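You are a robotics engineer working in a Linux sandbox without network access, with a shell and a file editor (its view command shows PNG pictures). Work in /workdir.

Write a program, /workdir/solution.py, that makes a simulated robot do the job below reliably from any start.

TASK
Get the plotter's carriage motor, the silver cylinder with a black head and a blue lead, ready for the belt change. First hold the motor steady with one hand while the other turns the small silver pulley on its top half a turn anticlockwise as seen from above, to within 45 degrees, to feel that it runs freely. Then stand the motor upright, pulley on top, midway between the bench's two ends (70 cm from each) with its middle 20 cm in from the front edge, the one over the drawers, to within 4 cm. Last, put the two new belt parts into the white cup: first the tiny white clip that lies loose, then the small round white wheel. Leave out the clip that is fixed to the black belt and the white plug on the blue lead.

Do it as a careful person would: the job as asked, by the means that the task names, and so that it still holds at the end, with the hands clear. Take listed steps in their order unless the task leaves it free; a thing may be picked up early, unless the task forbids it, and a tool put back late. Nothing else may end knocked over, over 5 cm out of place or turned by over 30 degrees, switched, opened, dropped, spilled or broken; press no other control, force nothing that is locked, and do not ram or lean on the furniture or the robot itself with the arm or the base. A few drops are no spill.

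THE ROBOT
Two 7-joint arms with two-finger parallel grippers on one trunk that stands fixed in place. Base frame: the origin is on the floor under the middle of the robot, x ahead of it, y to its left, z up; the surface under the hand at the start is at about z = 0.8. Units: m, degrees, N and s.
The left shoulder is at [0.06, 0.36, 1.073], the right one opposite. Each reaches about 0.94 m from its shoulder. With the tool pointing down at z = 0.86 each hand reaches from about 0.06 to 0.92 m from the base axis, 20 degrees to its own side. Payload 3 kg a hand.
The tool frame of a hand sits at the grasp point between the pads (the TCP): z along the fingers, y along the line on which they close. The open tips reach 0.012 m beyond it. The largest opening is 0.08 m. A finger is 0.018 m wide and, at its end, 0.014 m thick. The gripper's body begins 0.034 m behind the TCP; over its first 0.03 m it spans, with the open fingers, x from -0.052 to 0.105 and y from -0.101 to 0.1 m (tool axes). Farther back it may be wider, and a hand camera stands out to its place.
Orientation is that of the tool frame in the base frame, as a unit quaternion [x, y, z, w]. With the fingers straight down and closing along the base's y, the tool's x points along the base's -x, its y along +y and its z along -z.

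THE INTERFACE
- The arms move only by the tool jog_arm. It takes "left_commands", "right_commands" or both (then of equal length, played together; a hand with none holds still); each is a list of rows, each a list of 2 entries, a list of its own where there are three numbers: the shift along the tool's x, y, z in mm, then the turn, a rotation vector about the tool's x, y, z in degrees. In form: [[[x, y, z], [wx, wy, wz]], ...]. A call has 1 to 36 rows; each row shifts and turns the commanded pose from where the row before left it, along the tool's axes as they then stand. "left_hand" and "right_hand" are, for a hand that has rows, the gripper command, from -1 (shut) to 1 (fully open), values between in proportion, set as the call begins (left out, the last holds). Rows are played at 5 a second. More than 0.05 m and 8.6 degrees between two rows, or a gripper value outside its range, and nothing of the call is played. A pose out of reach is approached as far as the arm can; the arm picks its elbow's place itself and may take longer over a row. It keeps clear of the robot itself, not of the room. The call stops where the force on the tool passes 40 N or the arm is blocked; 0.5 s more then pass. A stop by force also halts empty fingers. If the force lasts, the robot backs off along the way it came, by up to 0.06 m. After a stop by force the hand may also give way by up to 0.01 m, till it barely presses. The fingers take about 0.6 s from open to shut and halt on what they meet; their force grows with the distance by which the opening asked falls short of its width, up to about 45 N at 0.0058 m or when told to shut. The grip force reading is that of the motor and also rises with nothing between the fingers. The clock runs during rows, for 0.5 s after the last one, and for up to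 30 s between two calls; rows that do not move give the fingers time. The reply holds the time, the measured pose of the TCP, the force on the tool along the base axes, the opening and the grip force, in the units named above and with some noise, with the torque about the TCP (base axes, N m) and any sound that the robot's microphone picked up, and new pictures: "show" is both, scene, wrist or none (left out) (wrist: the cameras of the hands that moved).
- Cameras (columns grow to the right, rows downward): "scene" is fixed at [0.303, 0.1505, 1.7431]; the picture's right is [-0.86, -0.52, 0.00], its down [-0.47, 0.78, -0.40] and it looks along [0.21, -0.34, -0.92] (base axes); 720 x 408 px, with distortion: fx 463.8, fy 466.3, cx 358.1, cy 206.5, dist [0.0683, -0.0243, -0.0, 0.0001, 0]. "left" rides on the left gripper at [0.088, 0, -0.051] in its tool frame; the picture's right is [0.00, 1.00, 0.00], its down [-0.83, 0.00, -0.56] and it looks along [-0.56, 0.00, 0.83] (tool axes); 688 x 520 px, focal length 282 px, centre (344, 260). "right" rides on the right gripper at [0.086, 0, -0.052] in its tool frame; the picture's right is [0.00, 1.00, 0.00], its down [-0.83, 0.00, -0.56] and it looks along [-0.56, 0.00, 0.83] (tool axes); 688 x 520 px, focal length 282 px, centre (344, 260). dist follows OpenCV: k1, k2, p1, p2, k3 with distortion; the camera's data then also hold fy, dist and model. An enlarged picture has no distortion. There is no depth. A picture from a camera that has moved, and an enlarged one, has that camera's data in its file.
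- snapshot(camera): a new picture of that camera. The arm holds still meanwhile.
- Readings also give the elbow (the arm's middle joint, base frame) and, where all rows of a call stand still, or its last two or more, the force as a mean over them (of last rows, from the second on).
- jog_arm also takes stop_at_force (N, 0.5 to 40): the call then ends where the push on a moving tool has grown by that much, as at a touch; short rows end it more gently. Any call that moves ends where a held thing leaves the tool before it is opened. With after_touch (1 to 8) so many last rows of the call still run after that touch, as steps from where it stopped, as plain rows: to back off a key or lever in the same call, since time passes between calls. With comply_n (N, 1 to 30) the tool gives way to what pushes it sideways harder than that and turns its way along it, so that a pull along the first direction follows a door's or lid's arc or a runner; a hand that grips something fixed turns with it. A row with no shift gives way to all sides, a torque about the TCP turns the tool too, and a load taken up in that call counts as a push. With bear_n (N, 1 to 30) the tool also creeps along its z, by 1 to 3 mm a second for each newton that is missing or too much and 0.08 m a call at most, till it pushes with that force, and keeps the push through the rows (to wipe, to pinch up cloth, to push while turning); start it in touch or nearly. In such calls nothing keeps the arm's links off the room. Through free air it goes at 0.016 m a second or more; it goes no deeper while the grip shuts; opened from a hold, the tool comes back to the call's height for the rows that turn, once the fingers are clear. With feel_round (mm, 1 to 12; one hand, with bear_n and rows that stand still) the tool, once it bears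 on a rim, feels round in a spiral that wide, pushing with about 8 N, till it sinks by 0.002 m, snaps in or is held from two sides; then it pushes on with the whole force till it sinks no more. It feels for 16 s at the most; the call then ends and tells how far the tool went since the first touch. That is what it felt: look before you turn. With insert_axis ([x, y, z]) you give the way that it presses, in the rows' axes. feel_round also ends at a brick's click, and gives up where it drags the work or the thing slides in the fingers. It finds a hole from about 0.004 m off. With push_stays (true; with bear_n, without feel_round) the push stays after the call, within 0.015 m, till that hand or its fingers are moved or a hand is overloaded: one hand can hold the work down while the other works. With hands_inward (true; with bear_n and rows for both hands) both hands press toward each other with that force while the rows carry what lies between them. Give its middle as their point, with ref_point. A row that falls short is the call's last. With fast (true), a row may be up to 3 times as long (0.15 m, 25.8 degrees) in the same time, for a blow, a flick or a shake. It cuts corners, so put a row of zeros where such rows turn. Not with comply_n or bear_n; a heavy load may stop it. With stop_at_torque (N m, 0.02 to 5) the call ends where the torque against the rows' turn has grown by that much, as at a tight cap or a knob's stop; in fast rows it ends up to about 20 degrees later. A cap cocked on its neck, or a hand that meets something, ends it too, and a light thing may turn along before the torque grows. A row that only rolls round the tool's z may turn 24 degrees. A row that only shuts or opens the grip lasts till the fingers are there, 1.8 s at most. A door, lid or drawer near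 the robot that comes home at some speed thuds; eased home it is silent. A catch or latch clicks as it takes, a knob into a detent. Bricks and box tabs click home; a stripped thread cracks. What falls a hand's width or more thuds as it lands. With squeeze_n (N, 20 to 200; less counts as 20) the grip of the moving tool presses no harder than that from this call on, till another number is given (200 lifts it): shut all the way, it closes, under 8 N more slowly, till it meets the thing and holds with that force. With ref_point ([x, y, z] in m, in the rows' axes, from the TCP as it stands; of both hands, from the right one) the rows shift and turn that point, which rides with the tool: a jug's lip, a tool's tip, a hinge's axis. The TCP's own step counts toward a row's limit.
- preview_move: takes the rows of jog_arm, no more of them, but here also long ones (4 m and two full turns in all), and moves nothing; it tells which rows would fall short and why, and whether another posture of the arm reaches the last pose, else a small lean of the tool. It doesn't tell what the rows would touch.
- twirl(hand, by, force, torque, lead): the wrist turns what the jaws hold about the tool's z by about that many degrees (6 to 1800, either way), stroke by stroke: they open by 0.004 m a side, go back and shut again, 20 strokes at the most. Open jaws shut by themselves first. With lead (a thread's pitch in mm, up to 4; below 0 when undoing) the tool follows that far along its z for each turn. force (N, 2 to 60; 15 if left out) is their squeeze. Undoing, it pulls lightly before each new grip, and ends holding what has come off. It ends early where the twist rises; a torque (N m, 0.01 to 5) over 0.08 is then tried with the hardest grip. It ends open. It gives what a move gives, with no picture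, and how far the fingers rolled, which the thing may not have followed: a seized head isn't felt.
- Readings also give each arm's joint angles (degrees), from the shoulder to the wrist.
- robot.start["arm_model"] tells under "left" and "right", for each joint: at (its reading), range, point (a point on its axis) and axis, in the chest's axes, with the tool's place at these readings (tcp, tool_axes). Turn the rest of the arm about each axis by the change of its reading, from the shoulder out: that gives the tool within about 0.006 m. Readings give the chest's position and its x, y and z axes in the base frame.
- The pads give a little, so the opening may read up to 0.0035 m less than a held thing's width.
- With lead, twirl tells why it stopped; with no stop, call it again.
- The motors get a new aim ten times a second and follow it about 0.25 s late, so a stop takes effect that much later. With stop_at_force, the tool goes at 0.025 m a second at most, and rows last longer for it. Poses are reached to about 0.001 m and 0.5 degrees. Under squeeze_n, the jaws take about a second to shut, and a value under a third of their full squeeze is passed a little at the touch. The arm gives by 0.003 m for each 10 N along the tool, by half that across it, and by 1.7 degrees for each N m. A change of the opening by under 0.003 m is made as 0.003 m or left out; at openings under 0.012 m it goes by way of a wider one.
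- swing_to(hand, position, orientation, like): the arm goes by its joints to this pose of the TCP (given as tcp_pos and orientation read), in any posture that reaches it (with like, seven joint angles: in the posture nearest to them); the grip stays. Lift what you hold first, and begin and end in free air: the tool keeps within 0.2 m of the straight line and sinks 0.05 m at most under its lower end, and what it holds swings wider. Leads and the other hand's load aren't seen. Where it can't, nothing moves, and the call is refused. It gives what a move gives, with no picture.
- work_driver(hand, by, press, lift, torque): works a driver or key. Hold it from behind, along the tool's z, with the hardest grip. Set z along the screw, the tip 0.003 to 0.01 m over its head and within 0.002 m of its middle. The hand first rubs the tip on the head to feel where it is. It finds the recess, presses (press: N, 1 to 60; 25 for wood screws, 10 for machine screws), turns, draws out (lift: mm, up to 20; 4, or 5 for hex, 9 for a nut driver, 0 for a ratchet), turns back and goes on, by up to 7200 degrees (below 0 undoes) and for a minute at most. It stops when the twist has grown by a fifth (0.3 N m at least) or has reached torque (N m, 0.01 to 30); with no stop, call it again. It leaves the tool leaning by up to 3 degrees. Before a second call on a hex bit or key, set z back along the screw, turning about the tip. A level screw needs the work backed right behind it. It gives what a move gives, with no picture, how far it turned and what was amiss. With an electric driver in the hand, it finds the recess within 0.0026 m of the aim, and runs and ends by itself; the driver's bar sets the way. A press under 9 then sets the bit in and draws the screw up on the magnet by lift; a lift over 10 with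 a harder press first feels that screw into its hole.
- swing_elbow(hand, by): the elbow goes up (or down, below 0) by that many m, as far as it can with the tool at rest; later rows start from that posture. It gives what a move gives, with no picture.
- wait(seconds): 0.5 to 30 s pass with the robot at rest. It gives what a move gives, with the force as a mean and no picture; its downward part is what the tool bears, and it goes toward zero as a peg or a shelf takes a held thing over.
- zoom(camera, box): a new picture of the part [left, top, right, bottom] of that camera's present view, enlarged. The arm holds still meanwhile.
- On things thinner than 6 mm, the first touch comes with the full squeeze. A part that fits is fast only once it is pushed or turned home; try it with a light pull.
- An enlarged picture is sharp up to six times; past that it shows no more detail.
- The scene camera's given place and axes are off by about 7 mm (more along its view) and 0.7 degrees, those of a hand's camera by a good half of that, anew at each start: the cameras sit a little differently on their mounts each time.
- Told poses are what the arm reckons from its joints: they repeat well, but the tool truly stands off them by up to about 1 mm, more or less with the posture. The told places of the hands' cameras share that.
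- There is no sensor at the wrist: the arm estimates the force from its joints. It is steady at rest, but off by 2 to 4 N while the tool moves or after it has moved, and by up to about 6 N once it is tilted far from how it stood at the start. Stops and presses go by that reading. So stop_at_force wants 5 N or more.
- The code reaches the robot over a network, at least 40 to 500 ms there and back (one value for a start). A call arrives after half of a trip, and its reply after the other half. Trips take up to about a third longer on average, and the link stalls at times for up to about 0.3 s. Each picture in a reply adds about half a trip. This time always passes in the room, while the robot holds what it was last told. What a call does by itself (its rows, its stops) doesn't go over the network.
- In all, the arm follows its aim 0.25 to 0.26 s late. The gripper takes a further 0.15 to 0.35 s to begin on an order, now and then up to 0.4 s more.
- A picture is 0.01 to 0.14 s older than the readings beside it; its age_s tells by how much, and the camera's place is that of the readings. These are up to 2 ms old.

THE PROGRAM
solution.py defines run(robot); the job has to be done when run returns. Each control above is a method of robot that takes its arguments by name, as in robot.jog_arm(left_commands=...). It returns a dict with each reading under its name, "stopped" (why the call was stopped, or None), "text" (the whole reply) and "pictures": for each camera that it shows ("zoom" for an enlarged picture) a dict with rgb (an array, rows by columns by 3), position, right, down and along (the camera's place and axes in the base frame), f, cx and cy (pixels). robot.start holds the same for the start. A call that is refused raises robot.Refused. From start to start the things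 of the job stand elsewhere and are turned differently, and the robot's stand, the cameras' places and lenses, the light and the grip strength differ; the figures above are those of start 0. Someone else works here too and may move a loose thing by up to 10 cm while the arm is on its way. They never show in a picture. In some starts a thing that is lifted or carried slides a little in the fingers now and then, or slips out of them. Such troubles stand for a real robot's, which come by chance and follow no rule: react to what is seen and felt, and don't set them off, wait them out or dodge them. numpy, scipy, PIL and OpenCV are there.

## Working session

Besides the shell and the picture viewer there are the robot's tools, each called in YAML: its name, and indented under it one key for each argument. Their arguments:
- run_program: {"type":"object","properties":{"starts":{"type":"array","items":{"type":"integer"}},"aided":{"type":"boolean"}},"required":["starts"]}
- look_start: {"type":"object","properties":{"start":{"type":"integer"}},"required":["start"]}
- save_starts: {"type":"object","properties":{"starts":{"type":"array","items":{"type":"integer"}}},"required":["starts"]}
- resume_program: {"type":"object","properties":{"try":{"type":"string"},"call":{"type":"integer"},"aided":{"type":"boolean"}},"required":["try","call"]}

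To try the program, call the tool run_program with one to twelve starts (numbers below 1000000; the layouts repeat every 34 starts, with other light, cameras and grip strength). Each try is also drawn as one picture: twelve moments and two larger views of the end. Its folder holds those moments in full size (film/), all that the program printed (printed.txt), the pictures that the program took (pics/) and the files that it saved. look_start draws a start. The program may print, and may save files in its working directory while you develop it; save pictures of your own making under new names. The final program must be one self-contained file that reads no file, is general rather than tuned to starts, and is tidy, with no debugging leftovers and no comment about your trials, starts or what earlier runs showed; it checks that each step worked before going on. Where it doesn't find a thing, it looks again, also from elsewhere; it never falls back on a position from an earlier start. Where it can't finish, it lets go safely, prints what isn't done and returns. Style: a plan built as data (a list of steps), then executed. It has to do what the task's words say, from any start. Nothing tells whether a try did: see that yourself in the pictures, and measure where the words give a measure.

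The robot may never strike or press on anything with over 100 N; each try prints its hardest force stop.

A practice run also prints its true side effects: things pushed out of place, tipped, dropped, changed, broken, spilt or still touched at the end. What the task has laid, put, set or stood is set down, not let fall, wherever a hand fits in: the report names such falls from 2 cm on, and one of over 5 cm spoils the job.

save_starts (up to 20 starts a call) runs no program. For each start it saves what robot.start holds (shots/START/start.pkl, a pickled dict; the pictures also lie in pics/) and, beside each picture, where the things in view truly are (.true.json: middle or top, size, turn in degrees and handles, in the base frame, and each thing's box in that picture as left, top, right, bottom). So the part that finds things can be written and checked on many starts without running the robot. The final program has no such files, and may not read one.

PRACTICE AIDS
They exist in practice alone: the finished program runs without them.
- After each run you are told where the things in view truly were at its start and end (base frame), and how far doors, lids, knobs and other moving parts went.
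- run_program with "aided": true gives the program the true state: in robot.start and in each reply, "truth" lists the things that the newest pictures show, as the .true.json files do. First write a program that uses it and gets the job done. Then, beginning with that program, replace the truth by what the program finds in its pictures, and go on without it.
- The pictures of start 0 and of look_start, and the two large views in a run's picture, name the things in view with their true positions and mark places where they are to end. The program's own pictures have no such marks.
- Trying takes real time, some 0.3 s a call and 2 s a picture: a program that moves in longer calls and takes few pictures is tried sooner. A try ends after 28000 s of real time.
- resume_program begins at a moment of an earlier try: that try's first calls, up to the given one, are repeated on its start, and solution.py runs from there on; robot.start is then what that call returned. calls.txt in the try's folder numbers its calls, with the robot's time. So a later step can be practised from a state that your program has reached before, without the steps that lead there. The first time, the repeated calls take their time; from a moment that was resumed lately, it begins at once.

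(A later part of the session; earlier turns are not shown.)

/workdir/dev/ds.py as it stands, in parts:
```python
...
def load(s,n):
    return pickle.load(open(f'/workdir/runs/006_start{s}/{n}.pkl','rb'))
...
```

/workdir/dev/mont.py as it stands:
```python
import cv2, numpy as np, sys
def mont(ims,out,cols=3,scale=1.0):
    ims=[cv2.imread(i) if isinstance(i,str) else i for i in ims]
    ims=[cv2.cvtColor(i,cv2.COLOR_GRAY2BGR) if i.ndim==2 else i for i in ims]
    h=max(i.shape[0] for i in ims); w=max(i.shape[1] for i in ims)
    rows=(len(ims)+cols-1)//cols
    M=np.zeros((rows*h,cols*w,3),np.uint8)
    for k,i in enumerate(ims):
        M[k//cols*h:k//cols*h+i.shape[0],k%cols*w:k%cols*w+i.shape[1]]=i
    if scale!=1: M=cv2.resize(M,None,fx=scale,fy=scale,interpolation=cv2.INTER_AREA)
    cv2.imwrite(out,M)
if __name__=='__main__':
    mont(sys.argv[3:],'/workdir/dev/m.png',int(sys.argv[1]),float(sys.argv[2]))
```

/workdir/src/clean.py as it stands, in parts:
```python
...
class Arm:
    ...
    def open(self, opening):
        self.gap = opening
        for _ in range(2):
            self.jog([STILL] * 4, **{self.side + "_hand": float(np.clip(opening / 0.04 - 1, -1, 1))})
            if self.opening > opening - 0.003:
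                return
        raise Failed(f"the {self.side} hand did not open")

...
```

run_program:
  starts: [2,5,6,8,9,12,14,16,18,20,23,24]
  aided: true

```text
start 2: the program ran to its end; ended at 543 s after 346 calls; force stops 1, the hardest at 41 N; side effects: none; picture: runs/008_start2/film.png
truly, at the start (base frame, m): carriage motor middle [0.697, -0.066, 0.859], turned -90.0 degrees; motor pulley middle [0.683, -0.056, 0.92], turned to -0.0 degrees (shut 0.0, open 360.0); service bench top [0.72, -0.03, 0.8], turned -90.0 degrees; spare belt clip middle [0.783, -0.074, 0.81], turned -44.0 degrees; rinsing cup middle [0.634, -0.25, 0.828], turned -44.0 degrees; spare idler pulley middle [0.611, 0.276, 0.807], turned 42.0 degrees; sponge middle [0.735, 0.25, 0.816]; right mount screw middle [0.69, -0.074, 0.908], turned -90.0 degrees; volts dial middle [0.894, 0.255, 0.861], turned to 0.0 degrees (shut 0.0, open 240.0); left mount screw middle [0.677, -0.034, 0.908], turned -90.0 degrees; tester power switch middle [0.889, 0.311, 0.855], turned to -12.0 degrees (shut -12.0, open 12.0); motor lead plug middle [0.542, 0.069, 0.806], turned 90.0 degrees; motor lead middle [0.661, 0.048, 0.803]; tension spring middle [0.736, -0.08, 0.912], turned -90.0 degrees; rear mount screw middle [0.714, -0.042, 0.908], turned -90.0 degrees; motor tester middle [0.915, 0.25, 0.829], turned -90.0 degrees
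truly, at the end (base frame, m): carriage motor middle [0.602, -0.036, 0.859], turned -90.0 degrees; motor pulley middle [0.587, -0.026, 0.92], turned to 203.5 degrees (shut 0.0, open 360.0); service bench top [0.72, -0.03, 0.8], turned -90.0 degrees; spare belt clip middle [0.628, -0.257, 0.814], turned -52.0 degrees; rinsing cup middle [0.634, -0.251, 0.828], turned -44.0 degrees; spare idler pulley middle [0.482, 0.034, 0.807], turned 19.0 degrees; left mount screw middle [0.581, -0.004, 0.908], turned -90.0 degrees; rear mount screw middle [0.618, -0.012, 0.908], turned -90.0 degrees; right mount screw middle [0.594, -0.044, 0.908], turned -90.0 degrees; tension spring middle [0.64, -0.05, 0.912], turned -90.0 degrees; motor lead plug middle [0.527, 0.074, 0.806], turned 104.0 degrees; motor lead middle [0.619, 0.059, 0.803]; sponge middle [0.735, 0.25, 0.816]; middle bench drawer middle [0.56, -0.03, 0.691], slid to 0.0 (shut 0.0, open 0.33); volts dial middle [0.894, 0.255, 0.861], turned to 0.0 degrees (shut 0.0, open 240.0); motor tester middle [0.915, 0.25, 0.829], turned -90.0 degrees
truly, parts that move: motor pulley turns from 0 (shut) to 360 (open) degrees: -0 at the start, -0.3 to 203.5 on the way, 203.5 at the end; volts dial turns from 0 (shut) to 240 (open) degrees: 0 at the start, 0 to 0 on the way, 0 at the end; tester power switch turns from -12 (shut) to 12 (open) degrees: -12 at the start, -12 to -12 on the way, -12 at the end; middle bench drawer slides from 0 (shut) to 330 (open) mm: 0 at the start, 0 to 0 on the way, 0 at the end; left bench drawer slides from 0 (shut) to 330 (open) mm: 0 at the start, 0 to 0 on the way, 0 at the end
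put the wheel into the cup: the wheel did not go down into the cup
put the wheel into the cup: the cup was not found
put the wheel into the cup: stopped in row 24 (right hand): the held thing left the tool; the commanded pose is now the measured one
put the wheel into the cup: the wheel did not go down into the cup
put the wheel into the cup: the wheel did not go down into the cup
put the wheel into the cup: stopped in row 9 (left hand): the force on the tool passed its limit at 41 N (the readings are from after the stop) (hand on the other arm); the commanded pose is now the measured one
Not done: put the wheel into the cup; get the hands clear
clock 543 calls 347 real 1369

start 5: the program ran to its end; ended at 534 s after 308 calls; force stops 0; side effects: none; picture: runs/008_start5/film.png
truly, at the start (base frame, m): carriage motor middle [0.647, -0.066, 0.859], turned -90.0 degrees; motor pulley middle [0.633, -0.056, 0.92], turned to -0.0 degrees (shut 0.0, open 360.0); service bench top [0.67, -0.03, 0.8], turned -90.0 degrees; spare belt clip middle [0.718, -0.074, 0.81], turned 9.0 degrees; rinsing cup middle [0.66, -0.26, 0.828], turned 88.0 degrees; spare idler pulley middle [0.555, 0.056, 0.807], turned 30.0 degrees; left mount screw middle [0.627, -0.034, 0.908], turned -90.0 degrees; rear mount screw middle [0.664, -0.042, 0.908], turned -90.0 degrees; right mount screw middle [0.64, -0.074, 0.908], turned -90.0 degrees; tension spring middle [0.686, -0.08, 0.912], turned -90.0 degrees; motor lead middle [0.612, 0.05, 0.803]; sponge middle [0.685, 0.25, 0.816]; motor lead plug middle [0.492, 0.069, 0.806], turned 90.0 degrees; volts dial middle [0.844, 0.255, 0.861], turned to 0.0 degrees (shut 0.0, open 240.0); tester power switch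 middle [0.839, 0.311, 0.855], turned to -12.0 degrees (shut -12.0, open 12.0); star screwdriver middle [0.484, -0.45, 0.813], turned -90.0 degrees
truly, at the end (base frame, m): carriage motor middle [0.548, -0.041, 0.859], turned -90.0 degrees; motor pulley middle [0.534, -0.031, 0.92], turned to 178.9 degrees (shut 0.0, open 360.0); service bench top [0.67, -0.03, 0.8], turned -90.0 degrees; spare belt clip middle [0.731, -0.072, 0.81], turned 10.0 degrees; rinsing cup middle [0.66, -0.26, 0.828], turned 88.0 degrees; spare idler pulley middle [0.555, 0.056, 0.807], turned 30.0 degrees; tension spring middle [0.587, -0.055, 0.912], turned -90.0 degrees; rear mount screw middle [0.565, -0.017, 0.908], turned -90.0 degrees; right mount screw middle [0.541, -0.049, 0.908], turned -90.0 degrees; left mount screw middle [0.528, -0.009, 0.908], turned -90.0 degrees; dusting brush middle [0.845, -0.222, 0.804], turned -82.0 degrees; motor lead middle [0.568, 0.06, 0.803]; new black ink cartridge middle [0.95, -0.169, 0.836], turned 0.0 degrees; lid middle [0.985, 0.08, 0.943], turned -90.0 degrees; new cyan ink cartridge middle [0.95, -0.2, 0.836], turned 0.0 degrees; new magenta ink cartridge middle [0.95, -0.231, 0.836], turned 0.0 degrees
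truly, parts that move: motor pulley turns from 0 (shut) to 360 (open) degrees: -0 at the start, -0 to 178.9 on the way, 178.9 at the end; volts dial turns from 0 (shut) to 240 (open) degrees: 0 at the start, 0 to 0 on the way, 0 at the end; tester power switch turns from -12 (shut) to 12 (open) degrees: -12 at the start, -12 to -12 on the way, -12 at the end; middle bench drawer slides from 0 (shut) to 330 (open) mm: 0 at the start, 0 to 0 on the way, 0 at the end
put the clip into the cup: the fingers are not in the cup
put the clip into the cup: the fingers are not in the cup
put the clip into the cup: the fingers are not in the cup
put the clip into the cup: the fingers are not in the cup
put the clip into the cup: the fingers are not in the cup
put the clip into the cup: the fingers are not in the cup
Not done: put the clip into the cup; put the wheel into the cup; get the hands clear
clock 534 calls 309 real 1297

start 6: the program ran to its end; ended at 504 s after 355 calls; force stops 0; side effects: none; picture: runs/008_start6/film.png
truly, at the start (base frame, m): carriage motor middle [0.648, -0.066, 0.859], turned -90.0 degrees; motor pulley middle [0.633, -0.056, 0.92], turned to -0.0 degrees (shut 0.0, open 360.0); service bench top [0.67, -0.03, 0.8], turned -90.0 degrees; spare belt clip middle [0.59, -0.41, 0.81], turned 9.0 degrees; rinsing cup middle [0.533, -0.302, 0.828], turned -116.0 degrees; spare idler pulley middle [0.552, 0.257, 0.807], turned -166.0 degrees; sponge middle [0.685, 0.25, 0.816]; star screwdriver middle [0.484, -0.45, 0.813], turned -90.0 degrees; volts dial middle [0.844, 0.255, 0.861], turned to 0.0 degrees (shut 0.0, open 240.0); left mount screw middle [0.627, -0.034, 0.908], turned -90.0 degrees; rear mount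 screw middle [0.664, -0.042, 0.908], turned -90.0 degrees; right mount screw middle [0.64, -0.074, 0.908], turned -90.0 degrees; felt oiler middle [0.628, -0.505, 0.807], turned -87.0 degrees; tester power switch middle [0.839, 0.311, 0.855], turned to -12.0 degrees (shut -12.0, open 12.0); tension spring middle [0.686, -0.079, 0.912], turned -90.0 degrees; motor lead middle [0.611, 0.048, 0.803]
truly, at the end (base frame, m): carriage motor middle [0.549, -0.035, 0.859], turned -91.0 degrees; motor pulley middle [0.535, -0.025, 0.92], turned to 207.5 degrees (shut 0.0, open 360.0); service bench top [0.67, -0.03, 0.8], turned -90.0 degrees; spare belt clip middle [0.533, -0.31, 0.814], turned 10.0 degrees; rinsing cup middle [0.533, -0.302, 0.828], turned -116.0 degrees; spare idler pulley middle [0.53, -0.286, 0.811], turned -57.0 degrees; star screwdriver middle [0.484, -0.45, 0.813], turned -90.0 degrees; cover screw middle [0.52, -0.653, 0.807], turned -135.0 degrees; foam swab middle [0.548, -0.533, 0.806], turned -90.0 degrees; steel parts dish middle [0.53, -0.65, 0.813], turned -90.0 degrees; cover screw middle [0.539, -0.628, 0.807], turned -130.0 degrees; cover screw middle [0.54, -0.669, 0.807], turned 100.0 degrees; felt oiler middle [0.628, -0.505, 0.807], turned -87.0 degrees
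truly, parts that move: motor pulley turns from 0 (shut) to 360 (open) degrees: -0 at the start, -0.7 to 207.5 on the way, 207.5 at the end; volts dial turns from 0 (shut) to 240 (open) degrees: 0 at the start, 0 to 0 on the way, 0 at the end; tester power switch turns from -12 (shut) to 12 (open) degrees: -12 at the start, -12 to -12 on the way, -12 at the end; middle bench drawer slides from 0 (shut) to 330 (open) mm: 0 at the start, 0 to 0 on the way, 0 at the end; right bench drawer slides from 0 (shut) to 330 (open) mm: 0 at the start, 0 to 0 on the way, 0 at the end
put the wheel into the cup: the cup was not found
put the wheel into the cup: stopped in row 29 (right hand): the held thing left the tool; the commanded pose is now the measured one
put the wheel into the cup: the wheel did not go down into the cup
The job is done.
clock 504 calls 356 real 1296

start 8: the program ran to its end; ended at 455 s after 346 calls; force stops 0; side effects: none; picture: runs/008_start8/film.png
truly, at the start (base frame, m): carriage motor middle [0.626, -0.084, 0.859], turned -104.0 degrees; motor pulley middle [0.614, -0.071, 0.92], turned to -0.0 degrees (shut 0.0, open 360.0); service bench top [0.67, -0.03, 0.8], turned -90.0 degrees; spare belt clip middle [0.466, 0.004, 0.81], turned 66.0 degrees; rinsing cup middle [0.523, -0.304, 0.828], turned 55.0 degrees; spare idler pulley middle [0.557, 0.12, 0.807], turned -31.0 degrees; left mount screw middle [0.613, -0.048, 0.908], turned -104.0 degrees; rear mount screw middle [0.647, -0.065, 0.908], turned -104.0 degrees; right mount screw middle [0.616, -0.09, 0.908], turned -104.0 degrees; tension spring middle [0.66, -0.106, 0.912], turned -104.0 degrees; star screwdriver middle [0.484, -0.45, 0.813], turned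 -90.0 degrees; motor lead plug middle [0.507, 0.084, 0.806], turned 76.0 degrees; sponge middle [0.685, 0.25, 0.816]; motor lead middle [0.617, 0.035, 0.803]; felt oiler middle [0.628, -0.505, 0.807], turned -87.0 degrees; foam swab middle [0.547, -0.533, 0.806], turned -90.0 degrees
truly, at the end (base frame, m): carriage motor middle [0.56, -0.035, 0.859], turned -103.0 degrees; motor pulley middle [0.548, -0.022, 0.92], turned to 191.6 degrees (shut 0.0, open 360.0); service bench top [0.67, -0.03, 0.8], turned -90.0 degrees; spare belt clip middle [0.519, -0.298, 0.814], turned 30.0 degrees; rinsing cup middle [0.523, -0.304, 0.828], turned 55.0 degrees; spare idler pulley middle [0.555, 0.119, 0.807], turned -32.0 degrees; left mount screw middle [0.547, 0.001, 0.908], turned -103.0 degrees; rear mount screw middle [0.581, -0.015, 0.908], turned -103.0 degrees; right mount screw middle [0.551, -0.041, 0.908], turned -103.0 degrees; tension spring middle [0.594, -0.057, 0.912], turned -103.0 degrees; motor lead plug middle [0.497, 0.089, 0.806], turned 90.0 degrees; motor lead middle [0.59, 0.057, 0.803]; sponge middle [0.685, 0.25, 0.816]; middle bench drawer middle [0.51, -0.03, 0.691], slid to 0.0 (shut 0.0, open 0.33); motor tester middle [0.865, 0.25, 0.829], turned -90.0 degrees; star screwdriver middle [0.484, -0.45, 0.813], turned -90.0 degrees
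truly, parts that move: motor pulley turns from 0 (shut) to 360 (open) degrees: -0 at the start, -2.8 to 191.6 on the way, 191.6 at the end; volts dial turns from 0 (shut) to 240 (open) degrees: 0 at the start, 0 to 0 on the way, 0 at the end; tester power switch turns from -12 (shut) to 12 (open) degrees: -12 at the start, -12 to -12 on the way, -12 at the end; middle bench drawer slides from 0 (shut) to 330 (open) mm: 0 at the start, 0 to 0 on the way, 0 at the end
put the wheel into the cup: the wheel did not go down into the cup
put the wheel into the cup: the motor is no longer where it was
put the wheel into the cup: the motor is no longer where it was
put the wheel into the cup: the motor is no longer where it was
put the wheel into the cup: the motor is no longer where it was
put the wheel into the cup: the motor is no longer where it was
Not done: put the wheel into the cup; get the hands clear
clock 455 calls 347 real 1237

start 9: the program ran to its end; ended at 275 s after 227 calls; force stops 0; side effects: none; picture: runs/008_start9/film.png
truly, at the start (base frame, m): carriage motor middle [0.598, -0.066, 0.859], turned -90.0 degrees; motor pulley middle [0.583, -0.056, 0.92], turned to -0.0 degrees (shut 0.0, open 360.0); service bench top [0.62, -0.03, 0.8], turned -90.0 degrees; spare belt clip middle [0.46, -0.359, 0.81], turned 20.0 degrees; rinsing cup middle [0.567, -0.244, 0.828], turned -176.0 degrees; spare idler pulley middle [0.486, 0.052, 0.807], turned 167.0 degrees; left mount screw middle [0.577, -0.034, 0.908], turned -90.0 degrees; rear mount screw middle [0.614, -0.042, 0.908], turned -90.0 degrees; right mount screw middle [0.59, -0.074, 0.908], turned -90.0 degrees; tension spring middle [0.636, -0.079, 0.912], turned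 -90.0 degrees; motor lead middle [0.561, 0.048, 0.803]; motor lead plug middle [0.442, 0.069, 0.806], turned 90.0 degrees; sponge middle [0.635, 0.25, 0.816]; star screwdriver middle [0.434, -0.45, 0.813], turned -90.0 degrees; felt oiler middle [0.578, -0.505, 0.807], turned -87.0 degrees; volts dial middle [0.794, 0.255, 0.861], turned to 0.0 degrees (shut 0.0, open 240.0)
truly, at the end (base frame, m): carriage motor middle [0.502, -0.045, 0.859], turned -91.0 degrees; motor pulley middle [0.487, -0.034, 0.92], turned to 221.2 degrees (shut 0.0, open 360.0); service bench top [0.62, -0.03, 0.8], turned -90.0 degrees; spare belt clip middle [0.46, -0.359, 0.81], turned 20.0 degrees; rinsing cup middle [0.567, -0.244, 0.828], turned -176.0 degrees; spare idler pulley middle [0.486, 0.052, 0.807], turned 167.0 degrees; star screwdriver middle [0.434, -0.45, 0.813], turned -90.0 degrees; felt oiler middle [0.578, -0.505, 0.807], turned -87.0 degrees; foam swab middle [0.498, -0.533, 0.806], turned -90.0 degrees; right mount screw middle [0.494, -0.052, 0.908], turned -91.0 degrees; tension spring middle [0.54, -0.058, 0.912], turned -91.0 degrees; right bench drawer middle [0.46, -0.451, 0.691], slid to 0.0 (shut 0.0, open 0.33); steel parts dish middle [0.48, -0.65, 0.813], turned -90.0 degrees; rear mount screw middle [0.518, -0.021, 0.908], turned -91.0 degrees; left mount screw middle [0.481, -0.012, 0.908], turned -91.0 degrees; new drive belt middle [0.761, -0.544, 0.804]
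truly, parts that move: motor pulley turns from 0 (shut) to 360 (open) degrees: -0 at the start, -0.9 to 221.2 on the way, 221.2 at the end; volts dial turns from 0 (shut) to 240 (open) degrees: 0 at the start, 0 to 0 on the way, 0 at the end; tester power switch turns from -12 (shut) to 12 (open) degrees: -12 at the start, -12 to -12 on the way, -12 at the end; middle bench drawer slides from 0 (shut) to 330 (open) mm: 0 at the start, 0 to 0 on the way, 0 at the end; right bench drawer slides from 0 (shut) to 330 (open) mm: 0 at the start, 0 to 0 on the way, 0 at the end
put the clip into the cup: the cup is no longer where it was
put the clip into the cup: the cup is no longer where it was
put the clip into the cup: the cup is no longer where it was
put the clip into the cup: the cup is no longer where it was
put the clip into the cup: the cup is no longer where it was
put the clip into the cup: the cup is no longer where it was
Not done: put the clip into the cup; put the wheel into the cup; get the hands clear
clock 275 calls 228 real 900

start 12: the program ran to its end; ended at 498 s after 374 calls; force stops 0; side effects: none; picture: runs/008_start12/film.png
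truly, at the start (base frame, m): carriage motor middle [0.648, -0.016, 0.859], turned -90.0 degrees; motor pulley middle [0.633, -0.006, 0.92], turned to -0.0 degrees (shut 0.0, open 360.0); service bench top [0.67, 0.02, 0.8], turned -90.0 degrees; spare belt clip middle [0.48, -0.346, 0.81], turned 94.0 degrees; rinsing cup middle [0.57, -0.316, 0.828], turned 19.0 degrees; spare idler pulley middle [0.559, 0.278, 0.807], turned -19.0 degrees; left mount screw middle [0.627, 0.016, 0.908], turned -90.0 degrees; star screwdriver middle [0.484, -0.4, 0.813], turned -90.0 degrees; rear mount screw middle [0.664, 0.008, 0.908], turned -90.0 degrees; right mount screw middle [0.64, -0.024, 0.908], turned -90.0 degrees; felt oiler middle [0.628, -0.455, 0.807], turned -87.0 degrees; tension spring middle [0.686, -0.029, 0.912], turned -90.0 degrees; foam swab middle [0.548, -0.483, 0.806], turned -90.0 degrees; motor lead plug middle [0.492, 0.119, 0.806], turned 90.0 degrees; motor lead middle [0.611, 0.098, 0.803]; sponge middle [0.685, 0.3, 0.816]
truly, at the end (base frame, m): carriage motor middle [0.543, 0.018, 0.859], turned -90.0 degrees; motor pulley middle [0.528, 0.028, 0.92], turned to 196.8 degrees (shut 0.0, open 360.0); service bench top [0.67, 0.02, 0.8], turned -90.0 degrees; spare belt clip middle [0.575, -0.304, 0.814], turned -10.0 degrees; rinsing cup middle [0.57, -0.316, 0.828], turned 19.0 degrees; spare idler pulley middle [0.567, -0.22, 0.807], turned -177.0 degrees; tension spring middle [0.581, 0.004, 0.912], turned -90.0 degrees; star screwdriver middle [0.484, -0.4, 0.813], turned -90.0 degrees; felt oiler middle [0.628, -0.455, 0.807], turned -87.0 degrees; dusting brush middle [0.845, -0.171, 0.804], turned -82.0 degrees; right bench drawer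 middle [0.51, -0.401, 0.691], slid to 0.0 (shut 0.0, open 0.33); motor lead middle [0.563, 0.112, 0.803]; middle bench drawer middle [0.51, 0.02, 0.691], slid to 0.0 (shut 0.0, open 0.33); motor lead plug middle [0.473, 0.125, 0.806], turned 106.0 degrees; new yellow ink cartridge middle [0.95, -0.211, 0.836], turned 0.0 degrees; new magenta ink cartridge middle [0.95, -0.18, 0.836], turned 0.0 degrees
truly, parts that move: motor pulley turns from 0 (shut) to 360 (open) degrees: -0 at the start, -0 to 196.8 on the way, 196.8 at the end; volts dial turns from 0 (shut) to 240 (open) degrees: 0 at the start, 0 to 0 on the way, 0 at the end; tester power switch turns from -12 (shut) to 12 (open) degrees: -12 at the start, -12 to -12 on the way, -12 at the end; middle bench drawer slides from 0 (shut) to 330 (open) mm: 0 at the start, 0 to 0 on the way, 0 at the end; right bench drawer slides from 0 (shut) to 330 (open) mm: 0 at the start, 0 to 0 on the way, 0 at the end; left bench drawer slides from 0 (shut) to 330 (open) mm: 0 at the start, 0 to 0 on the way, 0 at the end
put the wheel into the cup: the wheel did not go down into the cup
put the wheel into the cup: the wheel did not go down into the cup
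put the wheel into the cup: the cup was not found
put the wheel into the cup: the cup is no longer where it was
put the wheel into the cup: the wheel did not go down into the cup
put the wheel into the cup: the wheel did not go down into the cup
Not done: put the wheel into the cup; get the hands clear
clock 498 calls 375 real 1298

start 14: the program ran to its end; ended at 595 s after 319 calls; force stops 0; side effects: none; picture: runs/008_start14/film.png
truly, at the start (base frame, m): carriage motor middle [0.652, 0.002, 0.859], turned -97.0 degrees; motor pulley middle [0.639, 0.014, 0.92], turned to -0.0 degrees (shut 0.0, open 360.0); service bench top [0.67, 0.02, 0.8], turned -90.0 degrees; spare belt clip middle [0.574, -0.084, 0.81], turned -172.0 degrees; rinsing cup middle [0.738, -0.18, 0.828], turned 123.0 degrees; spare idler pulley middle [0.536, 0.269, 0.807], turned 132.0 degrees; left mount screw middle [0.636, 0.037, 0.908], turned -97.0 degrees; motor lead plug middle [0.515, 0.157, 0.806], turned 82.0 degrees; right mount screw middle [0.643, -0.005, 0.908], turned -97.0 degrees; tension spring middle [0.688, -0.016, 0.912], turned -97.0 degrees; motor lead middle [0.63, 0.12, 0.803]; sponge middle [0.685, 0.3, 0.816]; star screwdriver middle [0.484, -0.4, 0.813], turned -90.0 degrees
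truly, at the end (base frame, m): carriage motor middle [0.55, 0.01, 0.859], turned -97.0 degrees; motor pulley middle [0.537, 0.022, 0.92], turned to 203.2 degrees (shut 0.0, open 360.0); service bench top [0.67, 0.02, 0.8], turned -90.0 degrees; spare belt clip middle [0.584, -0.086, 0.81], turned -171.0 degrees; rinsing cup middle [0.738, -0.18, 0.828], turned 123.0 degrees; spare idler pulley middle [0.536, 0.269, 0.807], turned 132.0 degrees; tension spring middle [0.587, -0.008, 0.912], turned -97.0 degrees; right mount screw middle [0.542, 0.003, 0.908], turned -97.0 degrees; rear mount screw middle [0.569, 0.032, 0.908], turned -97.0 degrees; left mount screw middle [0.534, 0.045, 0.908], turned -97.0 degrees; motor lead middle [0.585, 0.111, 0.803]; motor lead plug middle [0.503, 0.166, 0.806], turned 85.0 degrees; dusting brush middle [0.845, -0.171, 0.804], turned -82.0 degrees; star screwdriver middle [0.484, -0.4, 0.813], turned -90.0 degrees; new black ink cartridge middle [0.95, -0.118, 0.836], turned 0.0 degrees; felt oiler middle [0.628, -0.455, 0.807], turned -87.0 degrees
truly, parts that move: motor pulley turns from 0 (shut) to 360 (open) degrees: -0 at the start, -2 to 203.2 on the way, 203.2 at the end; volts dial turns from 0 (shut) to 240 (open) degrees: 0 at the start, 0 to 0 on the way, 0 at the end; tester power switch turns from -12 (shut) to 12 (open) degrees: -12 at the start, -12 to -12 on the way, -12 at the end; middle bench drawer slides from 0 (shut) to 330 (open) mm: 0 at the start, 0 to 0 on the way, 0 at the end; right bench drawer slides from 0 (shut) to 330 (open) mm: 0 at the start, 0 to 0 on the way, 0 at the end
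put the clip into the cup: the fingers are not in the cup
put the clip into the cup: the fingers are not in the cup
put the clip into the cup: the fingers are not in the cup
put the clip into the cup: the fingers are not in the cup
put the clip into the cup: the fingers are not in the cup
put the clip into the cup: the fingers are not in the cup
Not done: put the clip into the cup; put the wheel into the cup; get the hands clear
clock 595 calls 320 real 1341

start 16: the program ran to its end; ended at 784 s after 529 calls; force stops 0; side effects: brush was pushed out of place; picture: runs/008_start16/film.png
truly, at the start (base frame, m): carriage motor middle [0.599, -0.037, 0.859], turned -156.0 degrees; motor pulley middle [0.602, -0.02, 0.92], turned to -0.0 degrees (shut 0.0, open 360.0); service bench top [0.62, 0.02, 0.8], turned -90.0 degrees; spare belt clip middle [0.484, -0.292, 0.81], turned -2.0 degrees; rinsing cup middle [0.418, -0.208, 0.828], turned -148.0 degrees; spare idler pulley middle [0.517, 0.288, 0.807], turned -119.0 degrees; sponge middle [0.635, 0.3, 0.816]; volts dial middle [0.794, 0.305, 0.861], turned to 0.0 degrees (shut 0.0, open 240.0); tester power switch middle [0.789, 0.361, 0.855], turned to -12.0 degrees (shut -12.0, open 12.0); motor lead plug middle [0.658, 0.16, 0.806], turned 24.0 degrees; tension spring middle [0.603, -0.078, 0.912], turned -156.0 degrees; motor tester middle [0.815, 0.3, 0.829], turned -90.0 degrees; left mount screw middle [0.62, -0.005, 0.908], turned -156.0 degrees; star screwdriver middle [0.434, -0.4, 0.813], turned -90.0 degrees; right mount screw middle [0.589, -0.033, 0.908], turned -156.0 degrees; rear mount screw middle [0.628, -0.042, 0.908], turned -156.0 degrees
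truly, at the end (base frame, m): carriage motor middle [0.497, -0.001, 0.859], turned -146.0 degrees; motor pulley middle [0.498, 0.016, 0.92], turned to 174.4 degrees (shut 0.0, open 360.0); service bench top [0.62, 0.02, 0.8], turned -90.0 degrees; spare belt clip middle [0.408, -0.254, 0.814], turned 32.0 degrees; rinsing cup middle [0.4, -0.245, 0.828], turned -124.0 degrees; spare idler pulley middle [0.49, 0.095, 0.807], turned -153.0 degrees; right mount screw middle [0.487, 0.001, 0.908], turned -146.0 degrees; rear mount screw middle [0.527, -0.002, 0.908], turned -146.0 degrees; tension spring middle [0.508, -0.041, 0.912], turned -146.0 degrees; motor lead middle [0.617, 0.056, 0.803]; motor lead plug middle [0.661, 0.169, 0.806], turned 2.0 degrees; sponge middle [0.635, 0.3, 0.816]; middle bench drawer middle [0.46, 0.02, 0.691], slid to 0.0 (shut 0.0, open 0.33); cover screw middle [0.47, -0.603, 0.807], turned -135.0 degrees; steel parts dish middle [0.48, -0.6, 0.813], turned -90.0 degrees; cover screw middle [0.489, -0.578, 0.807], turned -130.0 degrees
truly, parts that move: motor pulley turns from 0 (shut) to 360 (open) degrees: -0 at the start, -3.1 to 174.4 on the way, 174.4 at the end; volts dial turns from 0 (shut) to 240 (open) degrees: 0 at the start, 0 to 0 on the way, 0 at the end; tester power switch turns from -12 (shut) to 12 (open) degrees: -12 at the start, -12 to -12 on the way, -12 at the end; middle bench drawer slides from 0 (shut) to 330 (open) mm: 0 at the start, 0 to 0 on the way, 0 at the end; right bench drawer slides from 0 (shut) to 330 (open) mm: 0 at the start, 0 to 0 on the way, 0 at the end; left bench drawer slides from 0 (shut) to 330 (open) mm: 0 at the start, 0 to 0 on the way, 0 at the end
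put the wheel into the cup: the wheel is no longer where it was
put the wheel into the cup: the wheel did not go down into the cup
put the wheel into the cup: the wheel did not go down into the cup
put the wheel into the cup: the cup was not found
put the wheel into the cup: the wheel did not go down into the cup
put the wheel into the cup: the wheel is out of reach
Not done: put the wheel into the cup; get the hands clear
clock 784 calls 530 real 1816

start 18: the program ran to its end; ended at 319 s after 195 calls; force stops 0; side effects: none; picture: runs/008_start18/film.png
truly, at the start (base frame, m): carriage motor middle [0.598, -0.016, 0.859], turned -90.0 degrees; motor pulley middle [0.583, -0.006, 0.92], turned to -0.0 degrees (shut 0.0, open 360.0); service bench top [0.62, 0.02, 0.8], turned -90.0 degrees; spare belt clip middle [0.706, -0.037, 0.81], turned -69.0 degrees; rinsing cup middle [0.452, -0.257, 0.828], turned 26.0 degrees; spare idler pulley middle [0.503, 0.294, 0.807], turned -29.0 degrees; sponge middle [0.635, 0.3, 0.816]; left mount screw middle [0.577, 0.016, 0.908], turned -90.0 degrees; right mount screw middle [0.59, -0.024, 0.908], turned -90.0 degrees; rear mount screw middle [0.614, 0.008, 0.908], turned -90.0 degrees; tension spring middle [0.636, -0.029, 0.912], turned -90.0 degrees; volts dial middle [0.794, 0.305, 0.861], turned to 0.0 degrees (shut 0.0, open 240.0); motor lead middle [0.561, 0.098, 0.803]; tester power switch middle [0.789, 0.361, 0.855], turned to -12.0 degrees (shut -12.0, open 12.0); motor lead plug middle [0.442, 0.119, 0.806], turned 90.0 degrees; motor tester middle [0.815, 0.3, 0.829], turned -90.0 degrees
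truly, at the end (base frame, m): carriage motor middle [0.503, 0.012, 0.859], turned -90.0 degrees; motor pulley middle [0.488, 0.022, 0.92], turned to 224.8 degrees (shut 0.0, open 360.0); service bench top [0.62, 0.02, 0.8], turned -90.0 degrees; spare belt clip middle [0.443, -0.257, 0.814], turned -90.0 degrees; rinsing cup middle [0.452, -0.257, 0.828], turned 26.0 degrees; spare idler pulley middle [0.46, -0.246, 0.811], turned 2.0 degrees; cover screw middle [0.47, -0.603, 0.807], turned -135.0 degrees; steel parts dish middle [0.48, -0.6, 0.813], turned -90.0 degrees; cover screw middle [0.489, -0.578, 0.807], turned -130.0 degrees; cover screw middle [0.49, -0.619, 0.807], turned 100.0 degrees; foam swab middle [0.498, -0.483, 0.806], turned -90.0 degrees; star screwdriver middle [0.434, -0.4, 0.813], turned -90.0 degrees; felt oiler middle [0.578, -0.455, 0.807], turned -87.0 degrees
truly, parts that move: motor pulley turns from 0 (shut) to 360 (open) degrees: -0 at the start, -0 to 224.8 on the way, 224.8 at the end; volts dial turns from 0 (shut) to 240 (open) degrees: 0 at the start, 0 to 0 on the way, 0 at the end; tester power switch turns from -12 (shut) to 12 (open) degrees: -12 at the start, -12 to -12 on the way, -12 at the end; middle bench drawer slides from 0 (shut) to 330 (open) mm: 0 at the start, 0 to 0 on the way, 0 at the end; right bench drawer slides from 0 (shut) to 330 (open) mm: 0 at the start, 0 to 0 on the way, 0 at the end
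The job is done.
clock 319 calls 196 real 921

start 20: the program ran to its end; ended at 1121 s after 549 calls; force stops 0; side effects: none; picture: runs/008_start20/film.png
truly, at the start (base frame, m): carriage motor middle [0.698, -0.035, 0.859], turned -72.0 degrees; motor pulley middle [0.681, -0.03, 0.92], turned to -0.0 degrees (shut 0.0, open 360.0); service bench top [0.72, -0.03, 0.8], turned -90.0 degrees; spare belt clip middle [0.695, -0.386, 0.81], turned -128.0 degrees; rinsing cup middle [0.631, -0.288, 0.828], turned -148.0 degrees; spare idler pulley middle [0.61, 0.243, 0.807], turned -156.0 degrees; star screwdriver middle [0.534, -0.45, 0.813], turned -90.0 degrees; left mount screw middle [0.669, -0.011, 0.908], turned -72.0 degrees; rear mount screw middle [0.706, -0.007, 0.908], turned -72.0 degrees; right mount screw middle [0.693, -0.045, 0.908], turned -72.0 degrees; tension spring middle [0.739, -0.036, 0.912], turned -72.0 degrees; foam swab middle [0.598, -0.533, 0.806], turned -90.0 degrees; felt oiler middle [0.678, -0.505, 0.807], turned -87.0 degrees; motor lead middle [0.628, 0.061, 0.803]; sponge middle [0.735, 0.25, 0.816]; motor lead plug middle [0.508, 0.044, 0.806], turned 108.0 degrees
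truly, at the end (base frame, m): carriage motor middle [0.605, -0.035, 0.859], turned -73.0 degrees; motor pulley middle [0.588, -0.03, 0.92], turned to 207.9 degrees (shut 0.0, open 360.0); service bench top [0.72, -0.03, 0.8], turned -90.0 degrees; spare belt clip middle [0.565, -0.34, 0.814], turned -150.0 degrees; rinsing cup middle [0.569, -0.345, 0.828], turned -150.0 degrees; spare idler pulley middle [0.479, -0.071, 0.807], turned 151.0 degrees; left mount screw middle [0.576, -0.011, 0.908], turned -73.0 degrees; rear mount screw middle [0.614, -0.007, 0.908], turned -73.0 degrees; tension spring middle [0.646, -0.036, 0.912], turned -73.0 degrees; motor lead plug middle [0.496, 0.045, 0.806], turned 120.0 degrees; motor lead middle [0.59, 0.06, 0.803]; middle bench drawer middle [0.56, -0.03, 0.691], slid to 0.0 (shut 0.0, open 0.33); star screwdriver middle [0.534, -0.45, 0.813], turned -90.0 degrees; sponge middle [0.735, 0.25, 0.816]
truly, parts that move: motor pulley turns from 0 (shut) to 360 (open) degrees: -0 at the start, -1.4 to 208.2 on the way, 207.9 at the end; volts dial turns from 0 (shut) to 240 (open) degrees: 0 at the start, 0 to 0 on the way, 0 at the end; tester power switch turns from -12 (shut) to 12 (open) degrees: -12 at the start, -12 to -12 on the way, -12 at the end; middle bench drawer slides from 0 (shut) to 330 (open) mm: 0 at the start, 0 to 0 on the way, 0 at the end; left bench drawer slides from 0 (shut) to 330 (open) mm: 0 at the start, 0 to 0 on the way, 0 at the end; right bench drawer slides from 0 (shut) to 330 (open) mm: 0 at the start, 0 to 0 on the way, 0 at the end
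turn the pulley half a turn anticlockwise: the right hand fell short of its aim
turn the pulley half a turn anticlockwise: the right hand fell short of its aim
turn the pulley half a turn anticlockwise: the pulley has turned by 105 degrees
put the wheel into the cup: stopped in row 25 (right hand): the held thing left the tool; the commanded pose is now the measured one
put the wheel into the cup: the wheel did not go down into the cup
put the wheel into the cup: the wheel did not go down into the cup
put the wheel into the cup: the wheel did not go down into the cup
put the wheel into the cup: the wheel did not go down into the cup
put the wheel into the cup: the wheel did not go down into the cup
Not done: put the wheel into the cup; get the hands clear
clock 1121 calls 550 real 2588

start 23: the program ran to its end; ended at 501 s after 300 calls; force stops 0; side effects: none; picture: runs/008_start23/film.png
truly, at the start (base frame, m): carriage motor middle [0.648, -0.016, 0.859], turned -90.0 degrees; motor pulley middle [0.633, -0.006, 0.92], turned to -0.0 degrees (shut 0.0, open 360.0); service bench top [0.67, 0.02, 0.8], turned -90.0 degrees; spare belt clip middle [0.763, -0.106, 0.81], turned -28.0 degrees; rinsing cup middle [0.564, -0.265, 0.828], turned 139.0 degrees; spare idler pulley middle [0.551, 0.118, 0.807], turned -2.0 degrees; left mount screw middle [0.627, 0.016, 0.908], turned -90.0 degrees; rear mount screw middle [0.664, 0.008, 0.908], turned -90.0 degrees; right mount screw middle [0.64, -0.024, 0.908], turned -90.0 degrees; tension spring middle [0.686, -0.029, 0.912], turned -90.0 degrees; motor lead middle [0.61, 0.097, 0.803]; motor lead plug middle [0.492, 0.119, 0.806], turned 90.0 degrees; sponge middle [0.685, 0.3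, 0.816]; star screwdriver middle [0.484, -0.4, 0.813], turned -90.0 degrees; felt oiler middle [0.628, -0.455, 0.807], turned -87.0 degrees; volts dial middle [0.844, 0.305, 0.861], turned to 0.0 degrees (shut 0.0, open 240.0)
truly, at the end (base frame, m): carriage motor middle [0.549, 0.019, 0.859], turned -90.0 degrees; motor pulley middle [0.535, 0.029, 0.92], turned to 177.4 degrees (shut 0.0, open 360.0); service bench top [0.67, 0.02, 0.8], turned -90.0 degrees; spare belt clip middle [0.558, -0.275, 0.814], turned -31.0 degrees; rinsing cup middle [0.564, -0.265, 0.828], turned 139.0 degrees; spare idler pulley middle [0.575, -0.259, 0.814], turned -29.0 degrees; cover screw middle [0.52, -0.603, 0.807], turned -135.0 degrees; steel parts dish middle [0.53, -0.6, 0.813], turned -90.0 degrees; cover screw middle [0.539, -0.578, 0.807], turned -130.0 degrees; cover screw middle [0.54, -0.619, 0.807], turned 100.0 degrees; foam swab middle [0.548, -0.483, 0.806], turned -90.0 degrees; star screwdriver middle [0.484, -0.4, 0.813], turned -90.0 degrees
truly, parts that move: motor pulley turns from 0 (shut) to 360 (open) degrees: -0 at the start, -0.3 to 177.5 on the way, 177.4 at the end; volts dial turns from 0 (shut) to 240 (open) degrees: 0 at the start, 0 to 0 on the way, 0 at the end; tester power switch turns from -12 (shut) to 12 (open) degrees: -12 at the start, -12 to -12 on the way, -12 at the end; middle bench drawer slides from 0 (shut) to 330 (open) mm: 0 at the start, 0 to 0 on the way, 0 at the end; right bench drawer slides from 0 (shut) to 330 (open) mm: 0 at the start, 0 to 0 on the way, 0 at the end
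put the clip into the cup: the clip is no longer where it was
put the wheel into the cup: the wheel did not go down into the cup
put the wheel into the cup: the wheel did not go down into the cup
put the wheel into the cup: the wheel did not go down into the cup
The job is done.
clock 501 calls 301 real 1257

start 24: the program ran to its end; ended at 628 s after 358 calls; force stops 0; side effects: none; picture: runs/008_start24/film.png
truly, at the start (base frame, m): carriage motor middle [0.647, -0.066, 0.859], turned -90.0 degrees; motor pulley middle [0.633, -0.056, 0.92], turned to -0.0 degrees (shut 0.0, open 360.0); service bench top [0.67, -0.03, 0.8], turned -90.0 degrees; spare belt clip middle [0.548, -0.111, 0.81], turned -136.0 degrees; rinsing cup middle [0.729, -0.213, 0.828], turned 92.0 degrees; spare idler pulley middle [0.556, 0.065, 0.807], turned -65.0 degrees; star screwdriver middle [0.484, -0.45, 0.813], turned -90.0 degrees; right mount screw middle [0.64, -0.074, 0.908], turned -90.0 degrees; tension spring middle [0.686, -0.08, 0.912], turned -90.0 degrees; felt oiler middle [0.628, -0.505, 0.807], turned -87.0 degrees; sponge middle [0.685, 0.25, 0.816]; left mount screw middle [0.627, -0.034, 0.908], turned -90.0 degrees; rear mount screw middle [0.664, -0.042, 0.908], turned -90.0 degrees; motor lead plug middle [0.492, 0.069, 0.806], turned 90.0 degrees; foam swab middle [0.547, -0.533, 0.806], turned -90.0 degrees; motor lead middle [0.612, 0.054, 0.803]
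truly, at the end (base frame, m): carriage motor middle [0.551, -0.035, 0.859], turned -91.0 degrees; motor pulley middle [0.537, -0.025, 0.92], turned to 197.5 degrees (shut 0.0, open 360.0); service bench top [0.67, -0.03, 0.8], turned -90.0 degrees; spare belt clip middle [0.732, -0.219, 0.814], turned -150.0 degrees; rinsing cup middle [0.729, -0.213, 0.828], turned 92.0 degrees; spare idler pulley middle [0.545, 0.064, 0.807], turned -65.0 degrees; left mount screw middle [0.531, -0.003, 0.908], turned -91.0 degrees; rear mount screw middle [0.568, -0.012, 0.908], turned -91.0 degrees; right mount screw middle [0.543, -0.043, 0.908], turned -91.0 degrees; tension spring middle [0.589, -0.05, 0.912], turned -91.0 degrees; motor lead middle [0.572, 0.066, 0.803]; motor lead plug middle [0.484, 0.072, 0.806], turned 107.0 degrees; sponge middle [0.685, 0.25, 0.816]; middle bench drawer middle [0.51, -0.03, 0.691], slid to 0.0 (shut 0.0, open 0.33); volts dial middle [0.844, 0.255, 0.861], turned to 0.0 degrees (shut 0.0, open 240.0); motor tester middle [0.865, 0.25, 0.829], turned -90.0 degrees
truly, parts that move: motor pulley turns from 0 (shut) to 360 (open) degrees: -0 at the start, -0.3 to 197.5 on the way, 197.5 at the end; volts dial turns from 0 (shut) to 240 (open) degrees: 0 at the start, 0 to 0 on the way, 0 at the end; tester power switch turns from -12 (shut) to 12 (open) degrees: -12 at the start, -12 to -12 on the way, -12 at the end; middle bench drawer slides from 0 (shut) to 330 (open) mm: 0 at the start, 0 to 0 on the way, 0 at the end; right bench drawer slides from 0 (shut) to 330 (open) mm: 0 at the start, 0 to 0 on the way, 0 at the end
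put the wheel into the cup: the wheel did not go down into the cup
put the wheel into the cup: the wheel did not go down into the cup
put the wheel into the cup: the wheel did not go down into the cup
put the wheel into the cup: the wheel did not go down into the cup
put the wheel into the cup: the wheel did not go down into the cup
put the wheel into the cup: the wheel did not go down into the cup
Not done: put the wheel into the cup; get the hands clear
clock 628 calls 359 real 1628
```

```bash
cd /workdir/dev; cat > p1.py <<'E'
from lg import *
for run in sys.argv[1:]:
    L=pickle.load(open(f'/workdir/runs/{run}/log.pkl','rb')); s=''
    for i,(nm,kw,d) in enumerate(L):
        t=[t for t in d.get('truth',[]) if t['name']=='motor pulley']
        if nm=='jog_arm' and 'right_commands' in kw and t and 0.92<d['right_tcp_pos'][2]<0.94 and d['left_width']<0.06:
            k={-1:'S',None:'m'}.get(kw.get('right_hand'),'O')
            s+=f" {k}{t[0]['now']:.0f}"
            if k=='S': s+=f"(F{np.hypot(*d['right_ft_force'][:2]):.0f})"
        if nm=='zoom' and t and d['left_width']<0.06: s+=f" Z{t[0]['now']:.0f}"
    print(run,s)
    os.system(f"grep read_turn /workdir/runs/{run}/log.txt | sed 's/.*turned/turned/' | tr '\\n' ';'; echo")
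E
python3 -u p1.py 008_start{2,5,6,8,9,12,14,16,18,20,23,24} 2>&1 | cut -c1-700
```

```text
Traceback (most recent call last):
  File "/workdir/dev/p1.py", line 10, in <module>
    if nm=='zoom' and t and d['left_width']<0.06: s+=f" Z{t[0]['now']:.0f}"
                            ~^^^^^^^^^^^^^^
KeyError: 'left_width'
```

```bash
cd /workdir/dev; sed -i "s/if nm=='zoom' and t and d\['left_width'\]<0.06/if nm=='zoom' and t and i<130/" p1.py; python3 -u p1.py 008_start{2,5,6,8,9,12,14,16,18,20,23,24} 2>&1 | cut -c1-700
```

```text
008_start2  Z0 m0 m0 S-0(F2) m45 O45 m45 S44(F3) m89 O90 m90 S89(F4) m135 O135 m135 S135(F2) m180 O180 Z180 m180 m180 S179(F2) m204 O204 Z204 Z204
turned 0.0 first 283.0;turned 156.0 first 283.0;turned 168.5 first 283.0;
008_start5  Z0 m0 m0 S1(F3) m46 O46 m46 S45(F1) m90 O90 m90 S90(F2) m135 O135 m135 S134(F0) m179 O179 Z179 Z179 Z179
turned 0.0 first 280.5;turned 167.5 first 280.5;
008_start6  Z0 m0 m0 S-1(F4) m44 O44 m44 S40(F5) m85 O85 m85 S86(F6) m131 O131 m131 S122(F7) m168 O168 Z168 m168 m168 S164(F3) m207 O208 Z208 Z208
turned 0.0 first 282.5;turned 137.0 first 282.5;turned 169.0 first 282.5;
008_start8  Z0 m0 m0 S-3(F2) m43 O43 m43 S38(F1) m84 O84 m84 S80(F1) m126 O126 m126 S120(F5) m166 O166 Z166 m166 m166 S165(F2) m192 O192 Z192 Z192
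turned 0.0 first -87.5;turned 153.5 first -87.5;turned 181.0 first -87.5;
008_start9  Z0 m0 m0 S-1(F2) m44 O44 m44 S36(F2) m81 O81 m81 S75(F2) m120 O120 m120 S111(F5) m156 O157 Z157 m157 m157 S155(F2) m188 O188 m188 S188(F2) m221 O221 Z221
turned 0.0 first 290.5;turned 114.5 first 290.5;turned 180.6 first 290.5;
008_start12  Z0 m-0 m-0 S3(F3) m48 O48 m48 S46(F4) m91 O91 m91 S89(F4) m134 O134 m134 S129(F6) m174 O174 Z174 m174 m174 S174(F3) m197 O197 Z197 Z197
turned 0.0 first 275.0;turned 156.5 first 275.0;turned 193.5 first 275.0;
008_start14  Z0 m-0 m-0 S-2(F2) m43 O43 m43 S42(F3) m88 O88 m88 S84(F3) m129 O129 m129 S128(F2) m173 O174 Z174 m174 m174 S173(F3) m203 O203 Z203 Z203
turned 0.0 first -82.0;turned 151.0 first -82.0;turned 185.0 first -82.0;
008_start16  Z0 m0 m0 S-3(F2) m42 O42 m42 S40(F2) m86 O86 m86 S85(F3) m130 O130 m130 S130(F2) m174 O174 Z174 Z174 Z174
turned 0.0 first -445.5;turned 165.0 first -445.5;
008_start18  Z0 m0 m0 S-0(F1) m45 O45 m45 S44(F3) m89 O88 m88 S88(F1) m134 O134 m134 S133(F2) m178 O178 Z178 m178 m178 S178(F2) m224 O225 Z225 Z225
turned 0.0 first 289.5;turned 134.0 first 289.5;turned 177.0 first 289.5;
008_start20  Z0 m0 m0 S-1(F6) m44 O43 m37 S32(F10) m78 O78 m39 S30(F10) m77 O78 m10 S0(F11) m46 O45 Z45 m45 m45 S40(F5) m79 O79 m78 S61(F7) m99 O99 m75 S58(F11) m97 O96 m37 S19(F12) m60 O59 Z57 m57 m57 S52(F6) m89 O89 m90 S82(F7) m117 O117 m83 S57(F9) m94 O94 m40 S22(F11) m60 O58 m56 m56 S56(F5) m93 O92 m94 S79(F10) m115 O115 m75 S59(F13) m96 O95 m41 S24(F11) m60 O59 m56 m56 S54(F5) m92 O92 m90 S79(F7) m115 O115 m94 S78(F9) m114 O113 m59 S42(F12) m78 O78 m78 m78 S73(F5) m117 O117 m111 S92(F9) m136 O135 m89 S74(F11) m119 O118 m118 m118 S110(F6) m143 O143 m135 S122(F10) m155 O154 m131 S117(F10) m151 O149 m149 m149 S150(F5) m183 O183 m183 S175(F7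) m208 O208
turned 0.0 first 297.5;turned 26.0 first 297.5;turned 36.0 first 297.5;turned 36.0 first 297.5;turned 34.0 first 297.5;turned 51.0 first 297.5;turned 82.0 first 297.5;turned 105.0 first 297.5;turned 113.0 first 297.5;turned 168.0 first 297.5;
008_start23  Z-0 m-0 m-0 S-0(F3) m45 O44 m44 S43(F3) m88 O88 m88 S88(F5) m133 O134 m134 S133(F2) m178 O177 Z177 Z177 Z177
turned 0.0 first 276.0;turned 165.5 first 276.0;
008_start24  Z0 m0 m0 S-0(F4) m45 O45 m45 S37(F8) m82 O82 m45 S36(F11) m82 O81 m21 S18(F12) m64 O63 Z61 m61 m61 S56(F4) m97 O98 m98 S92(F7) m133 O133 m129 S128(F9) m169 O168 Z168 m168 m168 S168(F4) m197 O198 Z198
turned 0.0 first 285.5;turned 58.0 first 285.5;turned 151.0 first 285.5;turned 186.0 first 285.5;
```

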